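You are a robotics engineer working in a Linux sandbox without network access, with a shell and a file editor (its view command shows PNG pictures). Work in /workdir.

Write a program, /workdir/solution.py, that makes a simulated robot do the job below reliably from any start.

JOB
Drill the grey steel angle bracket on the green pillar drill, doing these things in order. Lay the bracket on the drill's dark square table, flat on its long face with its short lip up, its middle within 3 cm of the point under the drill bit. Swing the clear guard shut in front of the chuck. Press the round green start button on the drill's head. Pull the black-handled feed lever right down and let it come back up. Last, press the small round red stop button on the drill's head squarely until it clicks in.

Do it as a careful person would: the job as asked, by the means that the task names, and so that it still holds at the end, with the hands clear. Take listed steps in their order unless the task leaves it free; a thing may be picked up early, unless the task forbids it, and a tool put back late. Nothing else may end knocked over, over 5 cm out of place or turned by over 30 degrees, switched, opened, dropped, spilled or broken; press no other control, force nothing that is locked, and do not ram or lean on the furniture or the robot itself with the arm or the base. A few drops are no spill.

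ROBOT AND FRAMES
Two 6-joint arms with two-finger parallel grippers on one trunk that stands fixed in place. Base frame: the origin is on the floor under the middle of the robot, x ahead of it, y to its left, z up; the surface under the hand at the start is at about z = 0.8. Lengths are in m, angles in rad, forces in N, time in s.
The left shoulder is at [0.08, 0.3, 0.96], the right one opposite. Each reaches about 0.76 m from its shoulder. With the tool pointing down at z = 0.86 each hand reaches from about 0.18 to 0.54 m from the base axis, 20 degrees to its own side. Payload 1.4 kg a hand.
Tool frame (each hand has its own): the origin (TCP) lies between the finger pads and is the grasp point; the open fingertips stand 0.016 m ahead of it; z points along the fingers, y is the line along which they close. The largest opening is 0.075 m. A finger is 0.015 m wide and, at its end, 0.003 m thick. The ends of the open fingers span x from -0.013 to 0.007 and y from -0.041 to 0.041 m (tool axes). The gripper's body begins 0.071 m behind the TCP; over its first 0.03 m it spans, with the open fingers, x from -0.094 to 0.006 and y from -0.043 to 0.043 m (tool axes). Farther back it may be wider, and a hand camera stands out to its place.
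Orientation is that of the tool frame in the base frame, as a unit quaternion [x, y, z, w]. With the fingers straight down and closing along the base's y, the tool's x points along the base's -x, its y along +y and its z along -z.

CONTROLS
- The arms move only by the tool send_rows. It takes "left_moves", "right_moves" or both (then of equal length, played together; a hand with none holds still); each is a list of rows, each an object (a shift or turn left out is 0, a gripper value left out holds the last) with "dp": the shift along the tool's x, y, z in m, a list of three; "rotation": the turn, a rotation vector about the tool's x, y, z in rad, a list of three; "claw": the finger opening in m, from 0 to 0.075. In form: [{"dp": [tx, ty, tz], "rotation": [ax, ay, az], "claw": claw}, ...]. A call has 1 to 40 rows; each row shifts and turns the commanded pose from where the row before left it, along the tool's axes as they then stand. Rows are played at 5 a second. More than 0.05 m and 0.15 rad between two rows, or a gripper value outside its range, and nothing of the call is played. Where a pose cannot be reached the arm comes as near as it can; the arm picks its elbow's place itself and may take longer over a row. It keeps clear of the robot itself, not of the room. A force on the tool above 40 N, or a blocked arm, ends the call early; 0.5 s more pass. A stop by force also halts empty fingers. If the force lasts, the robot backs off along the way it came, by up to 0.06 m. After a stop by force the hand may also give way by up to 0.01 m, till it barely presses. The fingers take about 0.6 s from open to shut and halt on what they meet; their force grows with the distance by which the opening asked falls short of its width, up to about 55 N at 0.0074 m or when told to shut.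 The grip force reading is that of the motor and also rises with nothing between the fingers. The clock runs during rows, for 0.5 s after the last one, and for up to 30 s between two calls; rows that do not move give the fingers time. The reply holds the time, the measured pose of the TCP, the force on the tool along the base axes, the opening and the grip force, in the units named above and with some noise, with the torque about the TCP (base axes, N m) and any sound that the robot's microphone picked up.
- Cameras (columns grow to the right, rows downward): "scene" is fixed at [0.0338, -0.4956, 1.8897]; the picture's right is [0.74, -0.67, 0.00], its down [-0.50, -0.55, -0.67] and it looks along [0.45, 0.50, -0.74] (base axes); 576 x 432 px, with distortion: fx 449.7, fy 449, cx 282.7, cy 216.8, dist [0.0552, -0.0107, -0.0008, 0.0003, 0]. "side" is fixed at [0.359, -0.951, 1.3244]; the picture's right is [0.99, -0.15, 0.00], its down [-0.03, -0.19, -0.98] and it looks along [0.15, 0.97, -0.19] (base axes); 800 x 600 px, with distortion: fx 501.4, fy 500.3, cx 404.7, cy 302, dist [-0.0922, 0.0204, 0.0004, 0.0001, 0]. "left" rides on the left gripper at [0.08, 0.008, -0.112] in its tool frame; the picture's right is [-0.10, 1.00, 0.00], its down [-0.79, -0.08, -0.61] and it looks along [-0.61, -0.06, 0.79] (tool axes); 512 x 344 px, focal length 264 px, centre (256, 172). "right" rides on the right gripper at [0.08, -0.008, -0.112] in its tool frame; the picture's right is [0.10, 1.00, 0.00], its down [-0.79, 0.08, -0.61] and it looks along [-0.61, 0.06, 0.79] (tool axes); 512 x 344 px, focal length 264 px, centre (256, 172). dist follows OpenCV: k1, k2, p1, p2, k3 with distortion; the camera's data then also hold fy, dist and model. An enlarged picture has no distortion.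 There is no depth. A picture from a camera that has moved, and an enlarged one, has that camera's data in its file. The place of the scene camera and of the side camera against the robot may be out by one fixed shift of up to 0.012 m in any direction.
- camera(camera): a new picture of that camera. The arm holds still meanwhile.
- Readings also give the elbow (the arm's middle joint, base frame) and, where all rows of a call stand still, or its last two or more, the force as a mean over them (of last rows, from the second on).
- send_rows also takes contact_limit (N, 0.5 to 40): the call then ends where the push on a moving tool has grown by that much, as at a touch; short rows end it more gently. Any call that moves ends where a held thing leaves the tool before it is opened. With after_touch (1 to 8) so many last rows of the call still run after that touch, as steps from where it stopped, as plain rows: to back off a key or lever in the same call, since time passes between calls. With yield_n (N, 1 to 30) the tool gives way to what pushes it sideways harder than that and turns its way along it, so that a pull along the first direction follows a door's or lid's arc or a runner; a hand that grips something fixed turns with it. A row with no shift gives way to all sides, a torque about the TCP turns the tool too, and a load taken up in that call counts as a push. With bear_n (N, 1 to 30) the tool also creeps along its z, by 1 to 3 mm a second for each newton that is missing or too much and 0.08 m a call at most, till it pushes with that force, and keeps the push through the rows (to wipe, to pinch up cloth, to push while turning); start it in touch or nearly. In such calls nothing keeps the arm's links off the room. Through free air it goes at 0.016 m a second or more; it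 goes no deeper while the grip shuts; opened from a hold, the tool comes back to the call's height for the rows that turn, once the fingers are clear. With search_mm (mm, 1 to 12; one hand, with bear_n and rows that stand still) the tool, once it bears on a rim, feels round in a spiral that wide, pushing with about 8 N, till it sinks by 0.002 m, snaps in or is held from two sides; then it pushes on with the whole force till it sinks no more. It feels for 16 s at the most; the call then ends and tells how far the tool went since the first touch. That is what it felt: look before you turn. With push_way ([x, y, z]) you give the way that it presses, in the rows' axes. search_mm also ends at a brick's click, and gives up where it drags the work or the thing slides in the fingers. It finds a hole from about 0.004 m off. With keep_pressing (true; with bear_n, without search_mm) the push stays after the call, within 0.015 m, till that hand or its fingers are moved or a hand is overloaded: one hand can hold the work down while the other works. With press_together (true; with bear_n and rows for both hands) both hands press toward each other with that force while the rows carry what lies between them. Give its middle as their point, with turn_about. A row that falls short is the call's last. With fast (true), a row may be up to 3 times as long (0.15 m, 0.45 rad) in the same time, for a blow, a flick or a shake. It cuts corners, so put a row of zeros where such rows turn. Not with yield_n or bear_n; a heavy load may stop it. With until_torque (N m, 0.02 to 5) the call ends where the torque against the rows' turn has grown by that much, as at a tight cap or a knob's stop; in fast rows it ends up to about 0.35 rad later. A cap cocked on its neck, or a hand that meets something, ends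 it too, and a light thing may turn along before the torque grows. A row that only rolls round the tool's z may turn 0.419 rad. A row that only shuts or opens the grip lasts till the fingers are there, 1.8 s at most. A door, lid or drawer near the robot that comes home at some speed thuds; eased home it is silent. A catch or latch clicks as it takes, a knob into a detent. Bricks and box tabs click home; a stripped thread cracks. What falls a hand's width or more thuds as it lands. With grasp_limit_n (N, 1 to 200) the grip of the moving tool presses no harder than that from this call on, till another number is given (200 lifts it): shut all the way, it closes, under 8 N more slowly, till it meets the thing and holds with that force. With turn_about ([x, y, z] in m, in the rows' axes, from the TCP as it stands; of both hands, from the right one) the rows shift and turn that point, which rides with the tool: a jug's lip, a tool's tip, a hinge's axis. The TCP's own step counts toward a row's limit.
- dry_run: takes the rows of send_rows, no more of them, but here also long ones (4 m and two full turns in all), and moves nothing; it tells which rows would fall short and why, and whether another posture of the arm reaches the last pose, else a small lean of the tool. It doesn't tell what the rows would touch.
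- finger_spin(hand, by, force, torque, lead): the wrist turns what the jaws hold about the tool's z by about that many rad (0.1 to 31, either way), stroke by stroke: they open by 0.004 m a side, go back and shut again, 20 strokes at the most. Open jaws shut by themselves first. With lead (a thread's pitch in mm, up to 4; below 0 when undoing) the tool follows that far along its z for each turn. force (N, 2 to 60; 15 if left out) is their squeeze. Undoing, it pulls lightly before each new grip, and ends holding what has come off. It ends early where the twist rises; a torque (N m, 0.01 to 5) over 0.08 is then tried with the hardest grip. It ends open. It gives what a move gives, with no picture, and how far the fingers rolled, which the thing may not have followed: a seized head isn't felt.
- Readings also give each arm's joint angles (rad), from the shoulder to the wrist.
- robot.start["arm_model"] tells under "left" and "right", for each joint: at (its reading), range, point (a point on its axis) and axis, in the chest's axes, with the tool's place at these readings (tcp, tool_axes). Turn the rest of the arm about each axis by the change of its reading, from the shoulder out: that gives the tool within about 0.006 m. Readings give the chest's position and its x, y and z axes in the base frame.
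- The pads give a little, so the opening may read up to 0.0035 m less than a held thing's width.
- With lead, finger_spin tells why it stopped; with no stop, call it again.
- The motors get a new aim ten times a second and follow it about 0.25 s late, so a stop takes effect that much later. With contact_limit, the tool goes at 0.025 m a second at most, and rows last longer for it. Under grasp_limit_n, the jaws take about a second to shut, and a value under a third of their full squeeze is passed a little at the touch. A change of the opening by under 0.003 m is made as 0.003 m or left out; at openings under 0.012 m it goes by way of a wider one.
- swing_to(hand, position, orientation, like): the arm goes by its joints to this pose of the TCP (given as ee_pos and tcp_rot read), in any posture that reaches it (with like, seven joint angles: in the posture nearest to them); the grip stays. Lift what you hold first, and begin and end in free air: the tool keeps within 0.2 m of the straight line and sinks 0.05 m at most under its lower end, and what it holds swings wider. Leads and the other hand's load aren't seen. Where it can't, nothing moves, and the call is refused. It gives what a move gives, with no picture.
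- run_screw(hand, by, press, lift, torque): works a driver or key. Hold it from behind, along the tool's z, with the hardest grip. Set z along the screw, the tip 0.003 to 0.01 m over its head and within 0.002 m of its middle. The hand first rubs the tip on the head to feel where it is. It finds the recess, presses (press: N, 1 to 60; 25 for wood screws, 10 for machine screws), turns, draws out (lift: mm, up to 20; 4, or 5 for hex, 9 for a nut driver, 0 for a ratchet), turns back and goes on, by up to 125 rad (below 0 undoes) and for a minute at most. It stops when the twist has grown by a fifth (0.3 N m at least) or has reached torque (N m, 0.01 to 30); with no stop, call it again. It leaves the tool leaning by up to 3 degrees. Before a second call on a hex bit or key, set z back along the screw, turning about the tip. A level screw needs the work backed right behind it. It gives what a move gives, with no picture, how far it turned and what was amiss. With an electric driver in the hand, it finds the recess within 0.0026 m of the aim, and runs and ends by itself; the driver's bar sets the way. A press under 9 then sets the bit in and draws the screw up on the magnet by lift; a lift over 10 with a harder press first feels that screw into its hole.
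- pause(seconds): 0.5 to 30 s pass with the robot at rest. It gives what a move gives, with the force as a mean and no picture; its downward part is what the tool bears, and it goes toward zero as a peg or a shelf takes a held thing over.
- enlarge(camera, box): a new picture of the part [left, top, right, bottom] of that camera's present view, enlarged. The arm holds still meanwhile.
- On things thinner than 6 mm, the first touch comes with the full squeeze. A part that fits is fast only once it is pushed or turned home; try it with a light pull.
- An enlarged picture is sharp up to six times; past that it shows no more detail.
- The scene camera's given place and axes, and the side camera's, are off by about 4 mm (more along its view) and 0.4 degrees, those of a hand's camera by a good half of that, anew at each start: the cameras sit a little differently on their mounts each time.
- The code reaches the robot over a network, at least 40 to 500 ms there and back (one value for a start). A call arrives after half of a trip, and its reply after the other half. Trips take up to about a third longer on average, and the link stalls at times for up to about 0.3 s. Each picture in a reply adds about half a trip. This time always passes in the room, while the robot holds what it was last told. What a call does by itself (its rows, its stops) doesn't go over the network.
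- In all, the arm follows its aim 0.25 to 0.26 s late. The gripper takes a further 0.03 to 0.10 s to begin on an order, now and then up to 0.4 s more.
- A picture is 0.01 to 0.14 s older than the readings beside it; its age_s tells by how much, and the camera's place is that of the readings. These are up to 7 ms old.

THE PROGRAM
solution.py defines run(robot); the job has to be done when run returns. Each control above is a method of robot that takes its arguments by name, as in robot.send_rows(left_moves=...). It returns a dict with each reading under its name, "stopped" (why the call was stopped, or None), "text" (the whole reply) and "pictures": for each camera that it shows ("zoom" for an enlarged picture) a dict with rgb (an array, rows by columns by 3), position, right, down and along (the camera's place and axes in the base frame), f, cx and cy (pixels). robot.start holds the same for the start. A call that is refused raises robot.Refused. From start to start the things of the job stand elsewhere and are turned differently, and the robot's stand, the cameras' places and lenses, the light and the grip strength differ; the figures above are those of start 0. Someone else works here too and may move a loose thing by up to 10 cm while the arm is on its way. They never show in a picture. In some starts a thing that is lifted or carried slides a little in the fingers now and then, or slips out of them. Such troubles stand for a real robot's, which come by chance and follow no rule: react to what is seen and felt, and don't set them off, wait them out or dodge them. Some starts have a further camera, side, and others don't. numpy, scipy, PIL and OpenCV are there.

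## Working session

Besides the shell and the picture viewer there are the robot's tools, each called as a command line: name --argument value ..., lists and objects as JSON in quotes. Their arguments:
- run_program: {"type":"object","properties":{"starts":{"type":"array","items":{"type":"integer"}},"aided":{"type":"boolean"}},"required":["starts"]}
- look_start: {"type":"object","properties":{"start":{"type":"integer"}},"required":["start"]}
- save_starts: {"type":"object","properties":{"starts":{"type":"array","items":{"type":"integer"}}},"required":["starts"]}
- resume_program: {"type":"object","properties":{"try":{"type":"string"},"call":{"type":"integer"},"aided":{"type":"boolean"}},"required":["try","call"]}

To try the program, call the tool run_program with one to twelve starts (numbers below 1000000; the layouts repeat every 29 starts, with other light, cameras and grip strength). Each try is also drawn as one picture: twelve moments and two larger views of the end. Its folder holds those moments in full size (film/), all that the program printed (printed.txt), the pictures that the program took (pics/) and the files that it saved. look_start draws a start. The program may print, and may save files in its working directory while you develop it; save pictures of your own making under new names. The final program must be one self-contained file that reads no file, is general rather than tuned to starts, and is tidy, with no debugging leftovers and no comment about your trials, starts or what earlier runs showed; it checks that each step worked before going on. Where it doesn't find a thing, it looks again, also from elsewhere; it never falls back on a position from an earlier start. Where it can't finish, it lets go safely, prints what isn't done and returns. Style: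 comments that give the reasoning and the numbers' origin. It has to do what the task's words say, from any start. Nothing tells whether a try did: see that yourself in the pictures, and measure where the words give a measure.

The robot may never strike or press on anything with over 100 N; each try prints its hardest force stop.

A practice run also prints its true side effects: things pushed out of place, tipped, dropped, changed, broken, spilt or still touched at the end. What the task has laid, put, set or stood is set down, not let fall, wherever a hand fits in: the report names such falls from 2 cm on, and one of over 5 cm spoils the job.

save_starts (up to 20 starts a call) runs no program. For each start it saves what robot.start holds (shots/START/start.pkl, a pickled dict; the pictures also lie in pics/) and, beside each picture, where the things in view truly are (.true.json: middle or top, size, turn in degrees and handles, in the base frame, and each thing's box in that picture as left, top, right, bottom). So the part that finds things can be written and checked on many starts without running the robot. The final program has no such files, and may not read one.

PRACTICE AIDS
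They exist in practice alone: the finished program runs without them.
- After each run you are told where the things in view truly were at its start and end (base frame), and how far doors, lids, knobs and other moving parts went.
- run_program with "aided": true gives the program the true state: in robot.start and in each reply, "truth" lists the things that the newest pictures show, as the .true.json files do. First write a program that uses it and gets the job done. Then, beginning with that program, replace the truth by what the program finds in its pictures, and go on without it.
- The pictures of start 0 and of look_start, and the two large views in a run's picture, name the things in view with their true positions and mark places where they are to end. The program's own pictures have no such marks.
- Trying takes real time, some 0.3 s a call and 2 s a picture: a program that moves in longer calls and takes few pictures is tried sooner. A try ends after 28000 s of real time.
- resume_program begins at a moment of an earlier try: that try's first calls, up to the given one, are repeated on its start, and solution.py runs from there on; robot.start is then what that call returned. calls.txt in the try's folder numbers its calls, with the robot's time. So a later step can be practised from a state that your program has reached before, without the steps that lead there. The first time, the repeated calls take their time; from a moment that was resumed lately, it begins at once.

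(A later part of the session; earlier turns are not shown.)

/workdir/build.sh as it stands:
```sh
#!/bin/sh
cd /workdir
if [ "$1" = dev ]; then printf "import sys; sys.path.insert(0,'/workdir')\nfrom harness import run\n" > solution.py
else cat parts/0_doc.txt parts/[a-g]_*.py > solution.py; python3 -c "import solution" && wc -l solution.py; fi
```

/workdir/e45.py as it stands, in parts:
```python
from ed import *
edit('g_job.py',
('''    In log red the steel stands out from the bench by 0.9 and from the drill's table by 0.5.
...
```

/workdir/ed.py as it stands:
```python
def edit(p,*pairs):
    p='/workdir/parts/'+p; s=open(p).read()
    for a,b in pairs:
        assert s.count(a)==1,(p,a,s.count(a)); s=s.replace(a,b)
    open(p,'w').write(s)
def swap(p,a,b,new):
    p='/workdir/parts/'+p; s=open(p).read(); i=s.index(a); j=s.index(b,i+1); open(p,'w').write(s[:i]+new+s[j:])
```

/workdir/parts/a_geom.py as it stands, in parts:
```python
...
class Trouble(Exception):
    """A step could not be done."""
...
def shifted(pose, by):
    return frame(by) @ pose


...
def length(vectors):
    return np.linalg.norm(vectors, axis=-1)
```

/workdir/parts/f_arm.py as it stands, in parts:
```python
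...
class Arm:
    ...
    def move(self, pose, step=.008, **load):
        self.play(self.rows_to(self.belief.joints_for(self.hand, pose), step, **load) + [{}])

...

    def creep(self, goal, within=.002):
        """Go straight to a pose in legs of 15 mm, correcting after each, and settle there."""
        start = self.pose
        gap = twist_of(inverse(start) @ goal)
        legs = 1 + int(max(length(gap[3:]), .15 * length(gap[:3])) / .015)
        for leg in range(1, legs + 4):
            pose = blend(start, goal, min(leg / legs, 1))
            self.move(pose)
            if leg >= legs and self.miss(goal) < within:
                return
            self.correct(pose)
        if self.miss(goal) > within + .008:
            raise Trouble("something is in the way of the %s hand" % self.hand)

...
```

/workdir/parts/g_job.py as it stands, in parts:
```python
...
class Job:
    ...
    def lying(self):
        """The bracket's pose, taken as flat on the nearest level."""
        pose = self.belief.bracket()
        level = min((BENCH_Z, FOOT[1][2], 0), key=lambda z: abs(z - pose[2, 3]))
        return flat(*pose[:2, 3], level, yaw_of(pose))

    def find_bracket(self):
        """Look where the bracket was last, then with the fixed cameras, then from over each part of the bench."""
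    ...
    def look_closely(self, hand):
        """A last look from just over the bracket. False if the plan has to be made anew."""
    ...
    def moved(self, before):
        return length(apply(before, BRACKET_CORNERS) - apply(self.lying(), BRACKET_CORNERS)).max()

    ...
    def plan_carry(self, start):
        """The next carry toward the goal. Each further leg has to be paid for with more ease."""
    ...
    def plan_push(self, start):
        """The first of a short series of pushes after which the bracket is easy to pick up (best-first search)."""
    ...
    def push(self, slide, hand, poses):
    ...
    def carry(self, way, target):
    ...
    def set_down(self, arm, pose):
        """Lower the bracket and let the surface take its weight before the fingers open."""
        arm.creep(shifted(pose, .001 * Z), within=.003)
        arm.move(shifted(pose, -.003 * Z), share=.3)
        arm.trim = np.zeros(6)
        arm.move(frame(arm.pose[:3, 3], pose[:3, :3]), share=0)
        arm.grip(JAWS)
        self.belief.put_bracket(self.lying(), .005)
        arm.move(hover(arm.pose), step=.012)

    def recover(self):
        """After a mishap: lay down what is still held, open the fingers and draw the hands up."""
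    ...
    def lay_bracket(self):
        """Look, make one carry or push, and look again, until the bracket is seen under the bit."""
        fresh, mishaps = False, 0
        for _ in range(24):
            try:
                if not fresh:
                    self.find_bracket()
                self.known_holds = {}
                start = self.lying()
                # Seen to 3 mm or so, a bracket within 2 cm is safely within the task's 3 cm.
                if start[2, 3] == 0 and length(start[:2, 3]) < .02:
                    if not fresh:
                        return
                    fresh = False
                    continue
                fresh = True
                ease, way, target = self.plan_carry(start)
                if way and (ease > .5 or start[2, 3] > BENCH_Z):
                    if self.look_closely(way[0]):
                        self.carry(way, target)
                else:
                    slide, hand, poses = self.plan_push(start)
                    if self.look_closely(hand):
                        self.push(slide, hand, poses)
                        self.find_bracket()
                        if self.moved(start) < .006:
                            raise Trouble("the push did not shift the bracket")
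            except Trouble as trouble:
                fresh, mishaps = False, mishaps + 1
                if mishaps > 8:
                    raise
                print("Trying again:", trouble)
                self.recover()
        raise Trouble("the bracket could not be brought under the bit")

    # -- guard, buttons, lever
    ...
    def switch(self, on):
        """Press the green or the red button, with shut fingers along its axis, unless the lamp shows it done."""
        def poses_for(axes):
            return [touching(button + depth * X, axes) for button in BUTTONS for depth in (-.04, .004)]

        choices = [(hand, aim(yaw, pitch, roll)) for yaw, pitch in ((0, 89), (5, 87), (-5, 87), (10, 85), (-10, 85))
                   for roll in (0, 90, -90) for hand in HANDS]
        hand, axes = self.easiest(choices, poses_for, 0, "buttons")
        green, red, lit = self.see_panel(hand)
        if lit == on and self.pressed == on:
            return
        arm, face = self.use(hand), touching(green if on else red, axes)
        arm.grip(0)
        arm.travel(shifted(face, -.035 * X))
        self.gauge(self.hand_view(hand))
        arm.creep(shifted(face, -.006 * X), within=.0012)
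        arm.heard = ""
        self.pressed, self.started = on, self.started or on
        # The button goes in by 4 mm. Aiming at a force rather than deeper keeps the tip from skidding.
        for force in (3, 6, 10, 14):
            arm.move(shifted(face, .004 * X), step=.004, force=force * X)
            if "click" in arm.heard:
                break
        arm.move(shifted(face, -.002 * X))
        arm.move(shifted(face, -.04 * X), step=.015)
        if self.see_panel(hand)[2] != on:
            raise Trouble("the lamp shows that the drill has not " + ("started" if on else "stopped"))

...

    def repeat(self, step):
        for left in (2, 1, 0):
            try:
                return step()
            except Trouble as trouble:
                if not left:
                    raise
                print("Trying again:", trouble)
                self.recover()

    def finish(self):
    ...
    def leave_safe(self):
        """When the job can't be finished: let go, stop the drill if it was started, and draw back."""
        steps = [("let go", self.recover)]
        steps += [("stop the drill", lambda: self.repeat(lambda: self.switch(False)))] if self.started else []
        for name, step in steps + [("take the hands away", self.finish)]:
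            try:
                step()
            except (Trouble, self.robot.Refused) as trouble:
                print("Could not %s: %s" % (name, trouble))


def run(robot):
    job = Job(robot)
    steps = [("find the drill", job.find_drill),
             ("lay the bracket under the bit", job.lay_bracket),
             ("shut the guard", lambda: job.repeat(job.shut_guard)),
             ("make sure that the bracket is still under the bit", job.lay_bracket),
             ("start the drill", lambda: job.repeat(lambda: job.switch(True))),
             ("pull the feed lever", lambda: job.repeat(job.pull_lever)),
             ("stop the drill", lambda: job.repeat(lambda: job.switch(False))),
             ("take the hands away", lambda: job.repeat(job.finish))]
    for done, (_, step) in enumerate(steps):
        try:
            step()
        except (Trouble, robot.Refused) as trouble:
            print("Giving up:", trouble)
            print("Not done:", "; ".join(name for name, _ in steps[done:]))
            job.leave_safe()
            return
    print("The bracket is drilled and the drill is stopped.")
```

resume_program --try "046_start2923" --call 62 --aided true

```text
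start 2923: the program ran to its end; ended at 113 s after 1 calls; force stops 0; side effects: plain bracket is still touched; picture: runs/048_start2923/film.png
truly, at the start (base frame, m): engine bracket middle [0.591, -0.226, 0.815], turned 90.0 degrees; drill table top [0.7, 0.0, 0.92], turned -90.0 degrees; chuck guard middle [0.683, 0.117, 1.076], turned to 90.0 degrees (shut 0.0, open 100.0); pillar drill start button middle [0.626, 0.028, 1.25], slid to -0.0 (shut 0.0, open 0.004); drill feed lever middle [0.641, -0.089, 1.305], turned to -0.0 degrees (shut 0.0, open 100.0); pillar drill stop button middle [0.626, -0.028, 1.25], slid to -0.0 (shut 0.0, open 0.004); hand tools drawer middle [0.653, -0.2, 0.659], slid to 0.0 (shut 0.0, open 0.359); pressed parts bin middle [0.72, 0.57, 0.84], turned -90.0 degrees
truly, at the end (base frame, m): engine bracket middle [0.695, -0.003, 0.936], turned 90.0 degrees; drill table top [0.7, 0.0, 0.92], turned -90.0 degrees; chuck guard middle [0.683, 0.117, 1.076], turned to 90.0 degrees (shut 0.0, open 100.0); pillar drill start button middle [0.626, 0.028, 1.25], slid to -0.0 (shut 0.0, open 0.004); drill feed lever middle [0.641, -0.089, 1.305], turned to -0.0 degrees (shut 0.0, open 100.0); pillar drill stop button middle [0.626, -0.028, 1.25], slid to -0.0 (shut 0.0, open 0.004); drill chuck middle [0.7, 0.0, 1.069], turned to 0.0 degrees (shut 0.0, open 360.0); drill quill middle [0.7, 0.0, 1.143], slid to -0.0 (shut 0.0, open 0.08); hand tools drawer middle [0.653, -0.2, 0.659], slid to 0.0 (shut 0.0, open 0.359)
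truly, parts that move: chuck guard turns from 0 (shut) to 100 (open) degrees: 90 at the start, 90 to 90 on the way, 90 at the end; pillar drill start button slides from 0 (shut) to 4 (open) mm: -0 at the start, -0 to -0 on the way, -0 at the end; drill feed lever turns from 0 (shut) to 100 (open) degrees: -0 at the start, -0 to -0 on the way, -0 at the end; pillar drill stop button slides from 0 (shut) to 4 (open) mm: -0 at the start, -0 to -0 on the way, -0 at the end; hand tools drawer slides from 0 (shut) to 359 (open) mm: 0 at the start, 0 to 0 on the way, 0 at the end; drill chuck turns from 0 (shut) to 360 (open) degrees: 0 at the start, 0 to 0 on the way, 0 at the end; drill quill slides from 0 (shut) to 80 (open) mm: -0 at the start, -0 to -0 on the way, -0 at the end
{'left_ee_pos': [0.6907, 0.0356, 0.9648], 'left_tcp_rot': [-0.036, 0.786, -0.026, 0.617], 'left_force': [1.6, -0.4, 0.3], 'left_torque': [0.1, 0.08, -0.07], 'left_gripper_width': 0.0074, 'left_grip_force': 50.8, 'left_joint angles': [0.499, 0.911, 0.0, 1.121, -0.19, 2.058, 0.216], 'left_elbow': [0.2611, 0.1911, 1.1222], "left joints allow a turn about the tool's z of": [2.269, -1.745]} time: 112.5
left_ee_pos: [0.6907, 0.0356, 0.9648]
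left_tcp_rot: [-0.036, 0.786, -0.026, 0.617]
left_force: [1.6, -0.4, 0.3]
left_torque: [0.1, 0.08, -0.07]
left_gripper_width: 0.0074
left_grip_force: 50.8
left_joint angles: [0.499, 0.911, 0.0, 1.121, -0.19, 2.058, 0.216]
left_elbow: [0.2611, 0.1911,
[{'name': 'engine bracket', 'centre': [0.695, -0.003, 0.936], 'size': [0.09, 0.05, 0.03], 'yaw': 90.0, 'tilt': 1, 'foot_top_z': [0.92, 0.952]}]
```

```bash
cd /workdir; grep -h -B1 "push [rl] \[ *\(3\|6\|10\|14\)\. " runs/03[3-9]_*/dev.txt runs/047_*/dev.txt | grep -v "^--\|gauge" | cut -c1-100 | tail -70; grep -n "BUTTON\|LAMP" parts/b_shapes.py
```

```text
   ! 140 ['heard: click']
      push r [3. 0. 0.] [-0.1 -2.2 -2.1] [ 0.4 -0.4 -0.3] F [-10.2, -4.8, -4.1]
   ! 206 ['heard: click']
      push r [3. 0. 0.] [-0.6 -1.8 -3.5] [ 0.7 -0.5 -0.3] F [-9.6, -2.7, -3.5]
   ! 128 ['heard: click']
      push l [3. 0. 0.] [-2.1  0.9 -0.5] [-0.3  0.   0. ] F [-8.8, 1.9, -4.6]
   ! 197 ['heard: click']
      push l [3. 0. 0.] [-2.   3.5  1.6] [-0.3  0.   0. ] F [-6.7, 2.9, -4.8]
   ! 164 ['heard: click']
      push r [3. 0. 0.] [ 0.3 -2.7 -2.1] [ 0.4 -0.6 -0.2] F [-10.0, -4.4, -4.6]
   ! 228 ['heard: click']
      push r [3. 0. 0.] [-0.6 -2.9 -2.6] [ 0.5 -0.5 -0.3] F [-9.5, -3.6, -3.5]
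   ! 110 ['heard: click']
      push r [3. 0. 0.] [-0.4 -2.7 -1.2] [ 0.6 -0.5 -0.2] F [-10.6, -4.6, -3.4]
   ! 176 ['heard: click']
      push r [3. 0. 0.] [-2.8 -2.3 -0.4] [ 0.7 -0.3 -0.4] F [-13.0, -3.7, -3.8]
   ! 98 ['heard: click']
      push r [3. 0. 0.] [-0.6  0.1 -3. ] [ 0.3  1.  -0.8] F [-9.0, -4.5, -4.7]
   ! 163 ['heard: click']
      push r [3. 0. 0.] [-1.9 -2.6 -0.6] [ 0.4  0.4 -0.3] F [-9.7, -2.6, -4.3]
   ! 78 ['heard: click']
      push r [3. 0. 0.] [ 0.6 -0.7 -7.9] [ 0.8 -0.4 -0.6] F [-12.8, -7.8, -6.5]
   ! 146 ['heard: click']
      push r [3. 0. 0.] [ 0.7 -2.8 -4.3] [ 0.8 -0.4 -0.2] F [-11.8, -3.7, -4.2]
   ! 306 ['heard: click']
      push l [3. 0. 0.] [-2.8  0.3 -1.6] [-0.2  0.7  0.6] F [-9.8, 2.8, -4.6]
   ! 371 ['heard: click']
      push l [3. 0. 0.] [-1.8  0.7 -0.5] [-0.5  0.2  0.1] F [-8.6, 3.2, -5.3]
   ! 98 ['heard: click']
      push r [3. 0. 0.] [ 1.4 -1.3 -1.8] [-0.3  0.1 -0.1] F [-7.7, -4.4, -5.0]
   ! 162 ['heard: click']
      push r [3. 0. 0.] [ 0.2 -1.3 -1.3] [ 0.5  0.  -0.1] F [-8.3, -4.5, -4.8]
   ! 143 ['heard: click']
      push r [3. 0. 0.] [ 0.8 -3.8 -5.3] [ 0.6 -0.8 -0.3] F [-8.1, -3.9, -3.2]
   ! 214 ['heard: click']
      push r [3. 0. 0.] [ 0.4 -1.6 -5.5] [ 0.9 -0.  -0.2] F [-11.4, -3.8, -3.9]
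   ! 112 ['heard: click']
      push r [3. 0. 0.] [ 1.4 -3.5 -3.8] [ 0.6 -0.6 -0.7] F [-9.5, -5.2, -4.0]
   ! 178 ['heard: click']
      push r [3. 0. 0.] [-1.  -2.3 -4.6] [ 0.6 -0.1 -0.5] F [-9.1, -3.3, -3.1]
   ! 102 ['heard: click']
      push r [3. 0. 0.] [ 1.2 -2.3  0.1] [ 0.4  0.1 -0.3] F [-6.9, -4.3, -3.0]
   ! 167 ['heard: click']
      push l [3. 0. 0.] [ 0.3  2.1 -3.5] [-0.4  0.8  0.9] F [-8.0, 4.5, -3.9]
   ! 112 ['heard: click']
      push l [3. 0. 0.] [-0.8  3.6 -4.1] [-0.3  0.4  0.8] F [-9.3, 3.2, -4.4]
   ! 178 ['heard: click']
      push l [3. 0. 0.] [ 0.4  0.4 -1.5] [0.  0.1 0.3] F [-7.8, 2.6, -3.2]
   ! 149 ['heard: click']
      push r [3. 0. 0.] [ 0.3 -1.3 -5.9] [ 1.4 -0.4 -0.9] F [-10.5, -4.2, -3.7]
   ! 216 ['heard: click']
      push r [3. 0. 0.] [-0.5 -1.6 -1.2] [ 0.4 -0.3 -0. ] F [-9.0, -3.4, -3.1]
   ! 157 ['heard: click']
      push l [3. 0. 0.] [-1.7  0.5 -0.2] [-0.2  0.2  0.3] F [-8.1, 1.9, -2.6]
   ! 224 ['heard: click']
      push l [3. 0. 0.] [-0.5  0.9 -3.4] [-0.1  0.6  0.6] F [-8.2, 3.2, -4.7]
   ! 41 ['heard: click']
      push l [3. 0. 0.] [-1.8  0.8 -1.3] [-0.1 -0.1  0. ] F [-8.1, 1.5, -4.1]
   ! 112 ['heard: click']
      push l [3. 0. 0.] [-1.3  1.4 -3. ] [-0.4  0.2  0.3] F [-7.9, 1.4, -5.2]
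   ! 110 ['heard: click']
      push r [3. 0. 0.] [ 0.7 -3.7 -2.1] [ 0.3 -0.8 -0. ] F [-7.6, -4.7, -2.7]
   ! 177 ['heard: click']
      push r [3. 0. 0.] [ 0.  -2.8 -0.7] [-0.1 -0.3  0.2] F [-6.2, -1.1, -1.3]
   ! 97 ['heard: click']
      push r [3. 0. 0.] [ 0.3 -0.9 -0.8] [ 0.2  0.1 -0.2] F [-8.1, -4.4, -3.7]
   ! 164 ['heard: click']
      push r [3. 0. 0.] [-2.4 -3.3  3.3] [ 0.6 -0.6  0.1] F [-6.3, -2.9, -3.9]
82:BUTTONS = [np.array([-.079, y, .330]) for y in (.028, -.028)]
83:LAMP = np.array([-.072, 0, .270])
111:           plate(-.0656, -.0514, -.0046, .3002, .3125)] + [disc(*b, .0103) for b in BUTTONS],
```

```bash
cd /workdir; cat > e46.py <<'E'
from ed import *
edit('f_arm.py' if __import__('os').path.exists('parts/f_arm.py') else __import__('glob').glob('parts/f_*')[0][6:],
('''    def creep(self, goal, within=.002):
        """Go straight to a pose in legs of 15 mm, correcting after each, and settle there."""
''','''    def creep(self, goal, within=.002, slack=.008):
        """Go straight to a pose in legs of 15 mm, correcting after each, and settle there, or within the slack."""
'''),
('> within + .008:','> within + slack:'))
edit('g_job.py',
('''        arm.creep(shifted(pose, .001 * Z), within=.003)
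''','''        # If it has slid down in the fingers it touches down early, by no more than the lip's 22 mm.
        arm.creep(shifted(pose, .001 * Z), within=.003, slack=.022)
'''),
('''        fresh, mishaps = False, 0
        for _ in range(24):
            try:
                if not fresh:
                    self.find_bracket()
                self.known_holds = {}
                start = self.lying()
                # Seen to 3 mm or so, a bracket within 2 cm is safely within the task's 3 cm.
                if start[2, 3] == 0 and length(start[:2, 3]) < .02:
                    if not fresh:
                        return
                    fresh = False
                    continue
                fresh = True
                ease, way, target = self.plan_carry(start)
                if way and (ease > .5 or start[2, 3] > BENCH_Z):
                    if self.look_closely(way[0]):
                        self.carry(way, target)
                else:
                    slide, hand, poses = self.plan_push(start)
                    if self.look_closely(hand):
                        self.push(slide, hand, poses)
                        self.find_bracket()
                        if self.moved(start) < .006:
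                            raise Trouble("the push did not shift the bracket")
            except Trouble as trouble:
                fresh, mishaps = False, mishaps + 1
                if mishaps > 8:
                    raise
                print("Trying again:", trouble)
                self.recover()
        raise Trouble("the bracket could not be brought under the bit")
''','''        def under_bit():
            # Seen to 3 mm or so, a bracket within 2 cm is safely within the task's 3 cm.
            return self.lying()[2, 3] == 0 and length(self.lying()[:2, 3]) < .02

        self.find_bracket()
        for _ in range(12):
            if under_bit():
                return
            self.known_holds = {}
            start = self.lying()
            ease, way, target = self.plan_carry(start)
            if way and (ease > .5 or start[2, 3] > BENCH_Z):
                if self.look_closely(way[0]):
                    self.carry(way, target)
                    if under_bit():
                        self.find_bracket()
            else:
                slide, hand, poses = self.plan_push(start)
                if self.look_closely(hand):
                    self.push(slide, hand, poses)
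                    self.find_bracket()
                    if self.moved(start) < .006:
                        raise Trouble("the push did not shift the bracket")
        raise Trouble("the bracket could not be brought under the bit")
'''),
('''    def repeat(self, step):
        for left in (2, 1, 0):
            try:
                return step()
            except Trouble as trouble:
                if not left:
                    raise
                print("Trying again:", trouble)
                self.recover()
''','''    def repeat(self, step, tries):
        """Do a step. After a mishap, recover and begin it anew; the recovery may need several tries as well."""
        for failed in range(tries):
            try:
                if failed:
                    self.recover()
                return step()
            except Trouble as trouble:
                if failed == tries - 1:
                    raise
                print("Trying again:", trouble)
'''),
('''        steps += [("stop the drill", lambda: self.repeat(lambda: self.switch(False)))] if self.started else []
        for name, step in steps + [("take the hands away", self.finish)]:
            try:
                step()
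''','''        steps += [("stop the drill", lambda: self.switch(False))] if self.started else []
        for name, step in steps + [("take the hands away", self.finish)]:
            try:
                self.repeat(step, 3)
'''),
('''    steps = [("find the drill", job.find_drill),
             ("lay the bracket under the bit", job.lay_bracket),
             ("shut the guard", lambda: job.repeat(job.shut_guard)),
             ("make sure that the bracket is still under the bit", job.lay_bracket),
             ("start the drill", lambda: job.repeat(lambda: job.switch(True))),
             ("pull the feed lever", lambda: job.repeat(job.pull_lever)),
             ("stop the drill", lambda: job.repeat(lambda: job.switch(False))),
             ("take the hands away", lambda: job.repeat(job.finish))]
    for done, (_, step) in enumerate(steps):
        try:
            step()
''','''    # The bracket gets the most tries: it may be moved by someone or slip, and takes several carries.
    steps = [("find the drill", job.find_drill, 1),
             ("lay the bracket under the bit", job.lay_bracket, 9),
             ("shut the guard", job.shut_guard, 4),
             ("make sure that the bracket is still under the bit", job.lay_bracket, 9),
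             ("start the drill", lambda: job.switch(True), 4),
             ("pull the feed lever", job.pull_lever, 4),
             ("stop the drill", lambda: job.switch(False), 4),
             ("take the hands away", job.finish, 3)]
    for done, (_, step, tries) in enumerate(steps):
        try:
            job.repeat(step, tries)
'''),
('name for name, _ in steps[done:]','name for name, *_ in steps[done:]'),
('''        # The button goes in by 4 mm. Aiming at a force rather than deeper keeps the tip from skidding.
        for force in (3, 6, 10, 14):
            arm.move(shifted(face, .004 * X), step=.004, force=force * X)
            if "click" in arm.heard:
                break
''','''        # The button goes in by 4 mm. Aiming at a force rather than deeper keeps the tip from skidding.
        # It clicks a little before it is right in, which takes 5 N against the joints' friction.
        for force in (3, 5, 9, 14):
            arm.move(shifted(face, .004 * X), step=.004, force=force * X)
            if "click" in arm.heard and force >= 5:
                break
'''))
E
python3 e46.py && ./build.sh && ./build.sh dev; grep -n "def lay_bracket" -A8 parts/g_job.py
```

```text
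1573 solution.py
516:    def lay_bracket(self):
517-        """Look, make one carry or push, and look again, until the bracket is seen under the bit."""
518-        def under_bit():
519-            # Seen to 3 mm or so, a bracket within 2 cm is safely within the task's 3 cm.
520-            return self.lying()[2, 3] == 0 and length(self.lying()[:2, 3]) < .02
521-
522-        self.find_bracket()
523-        for _ in range(12):
524-            if under_bit():
```

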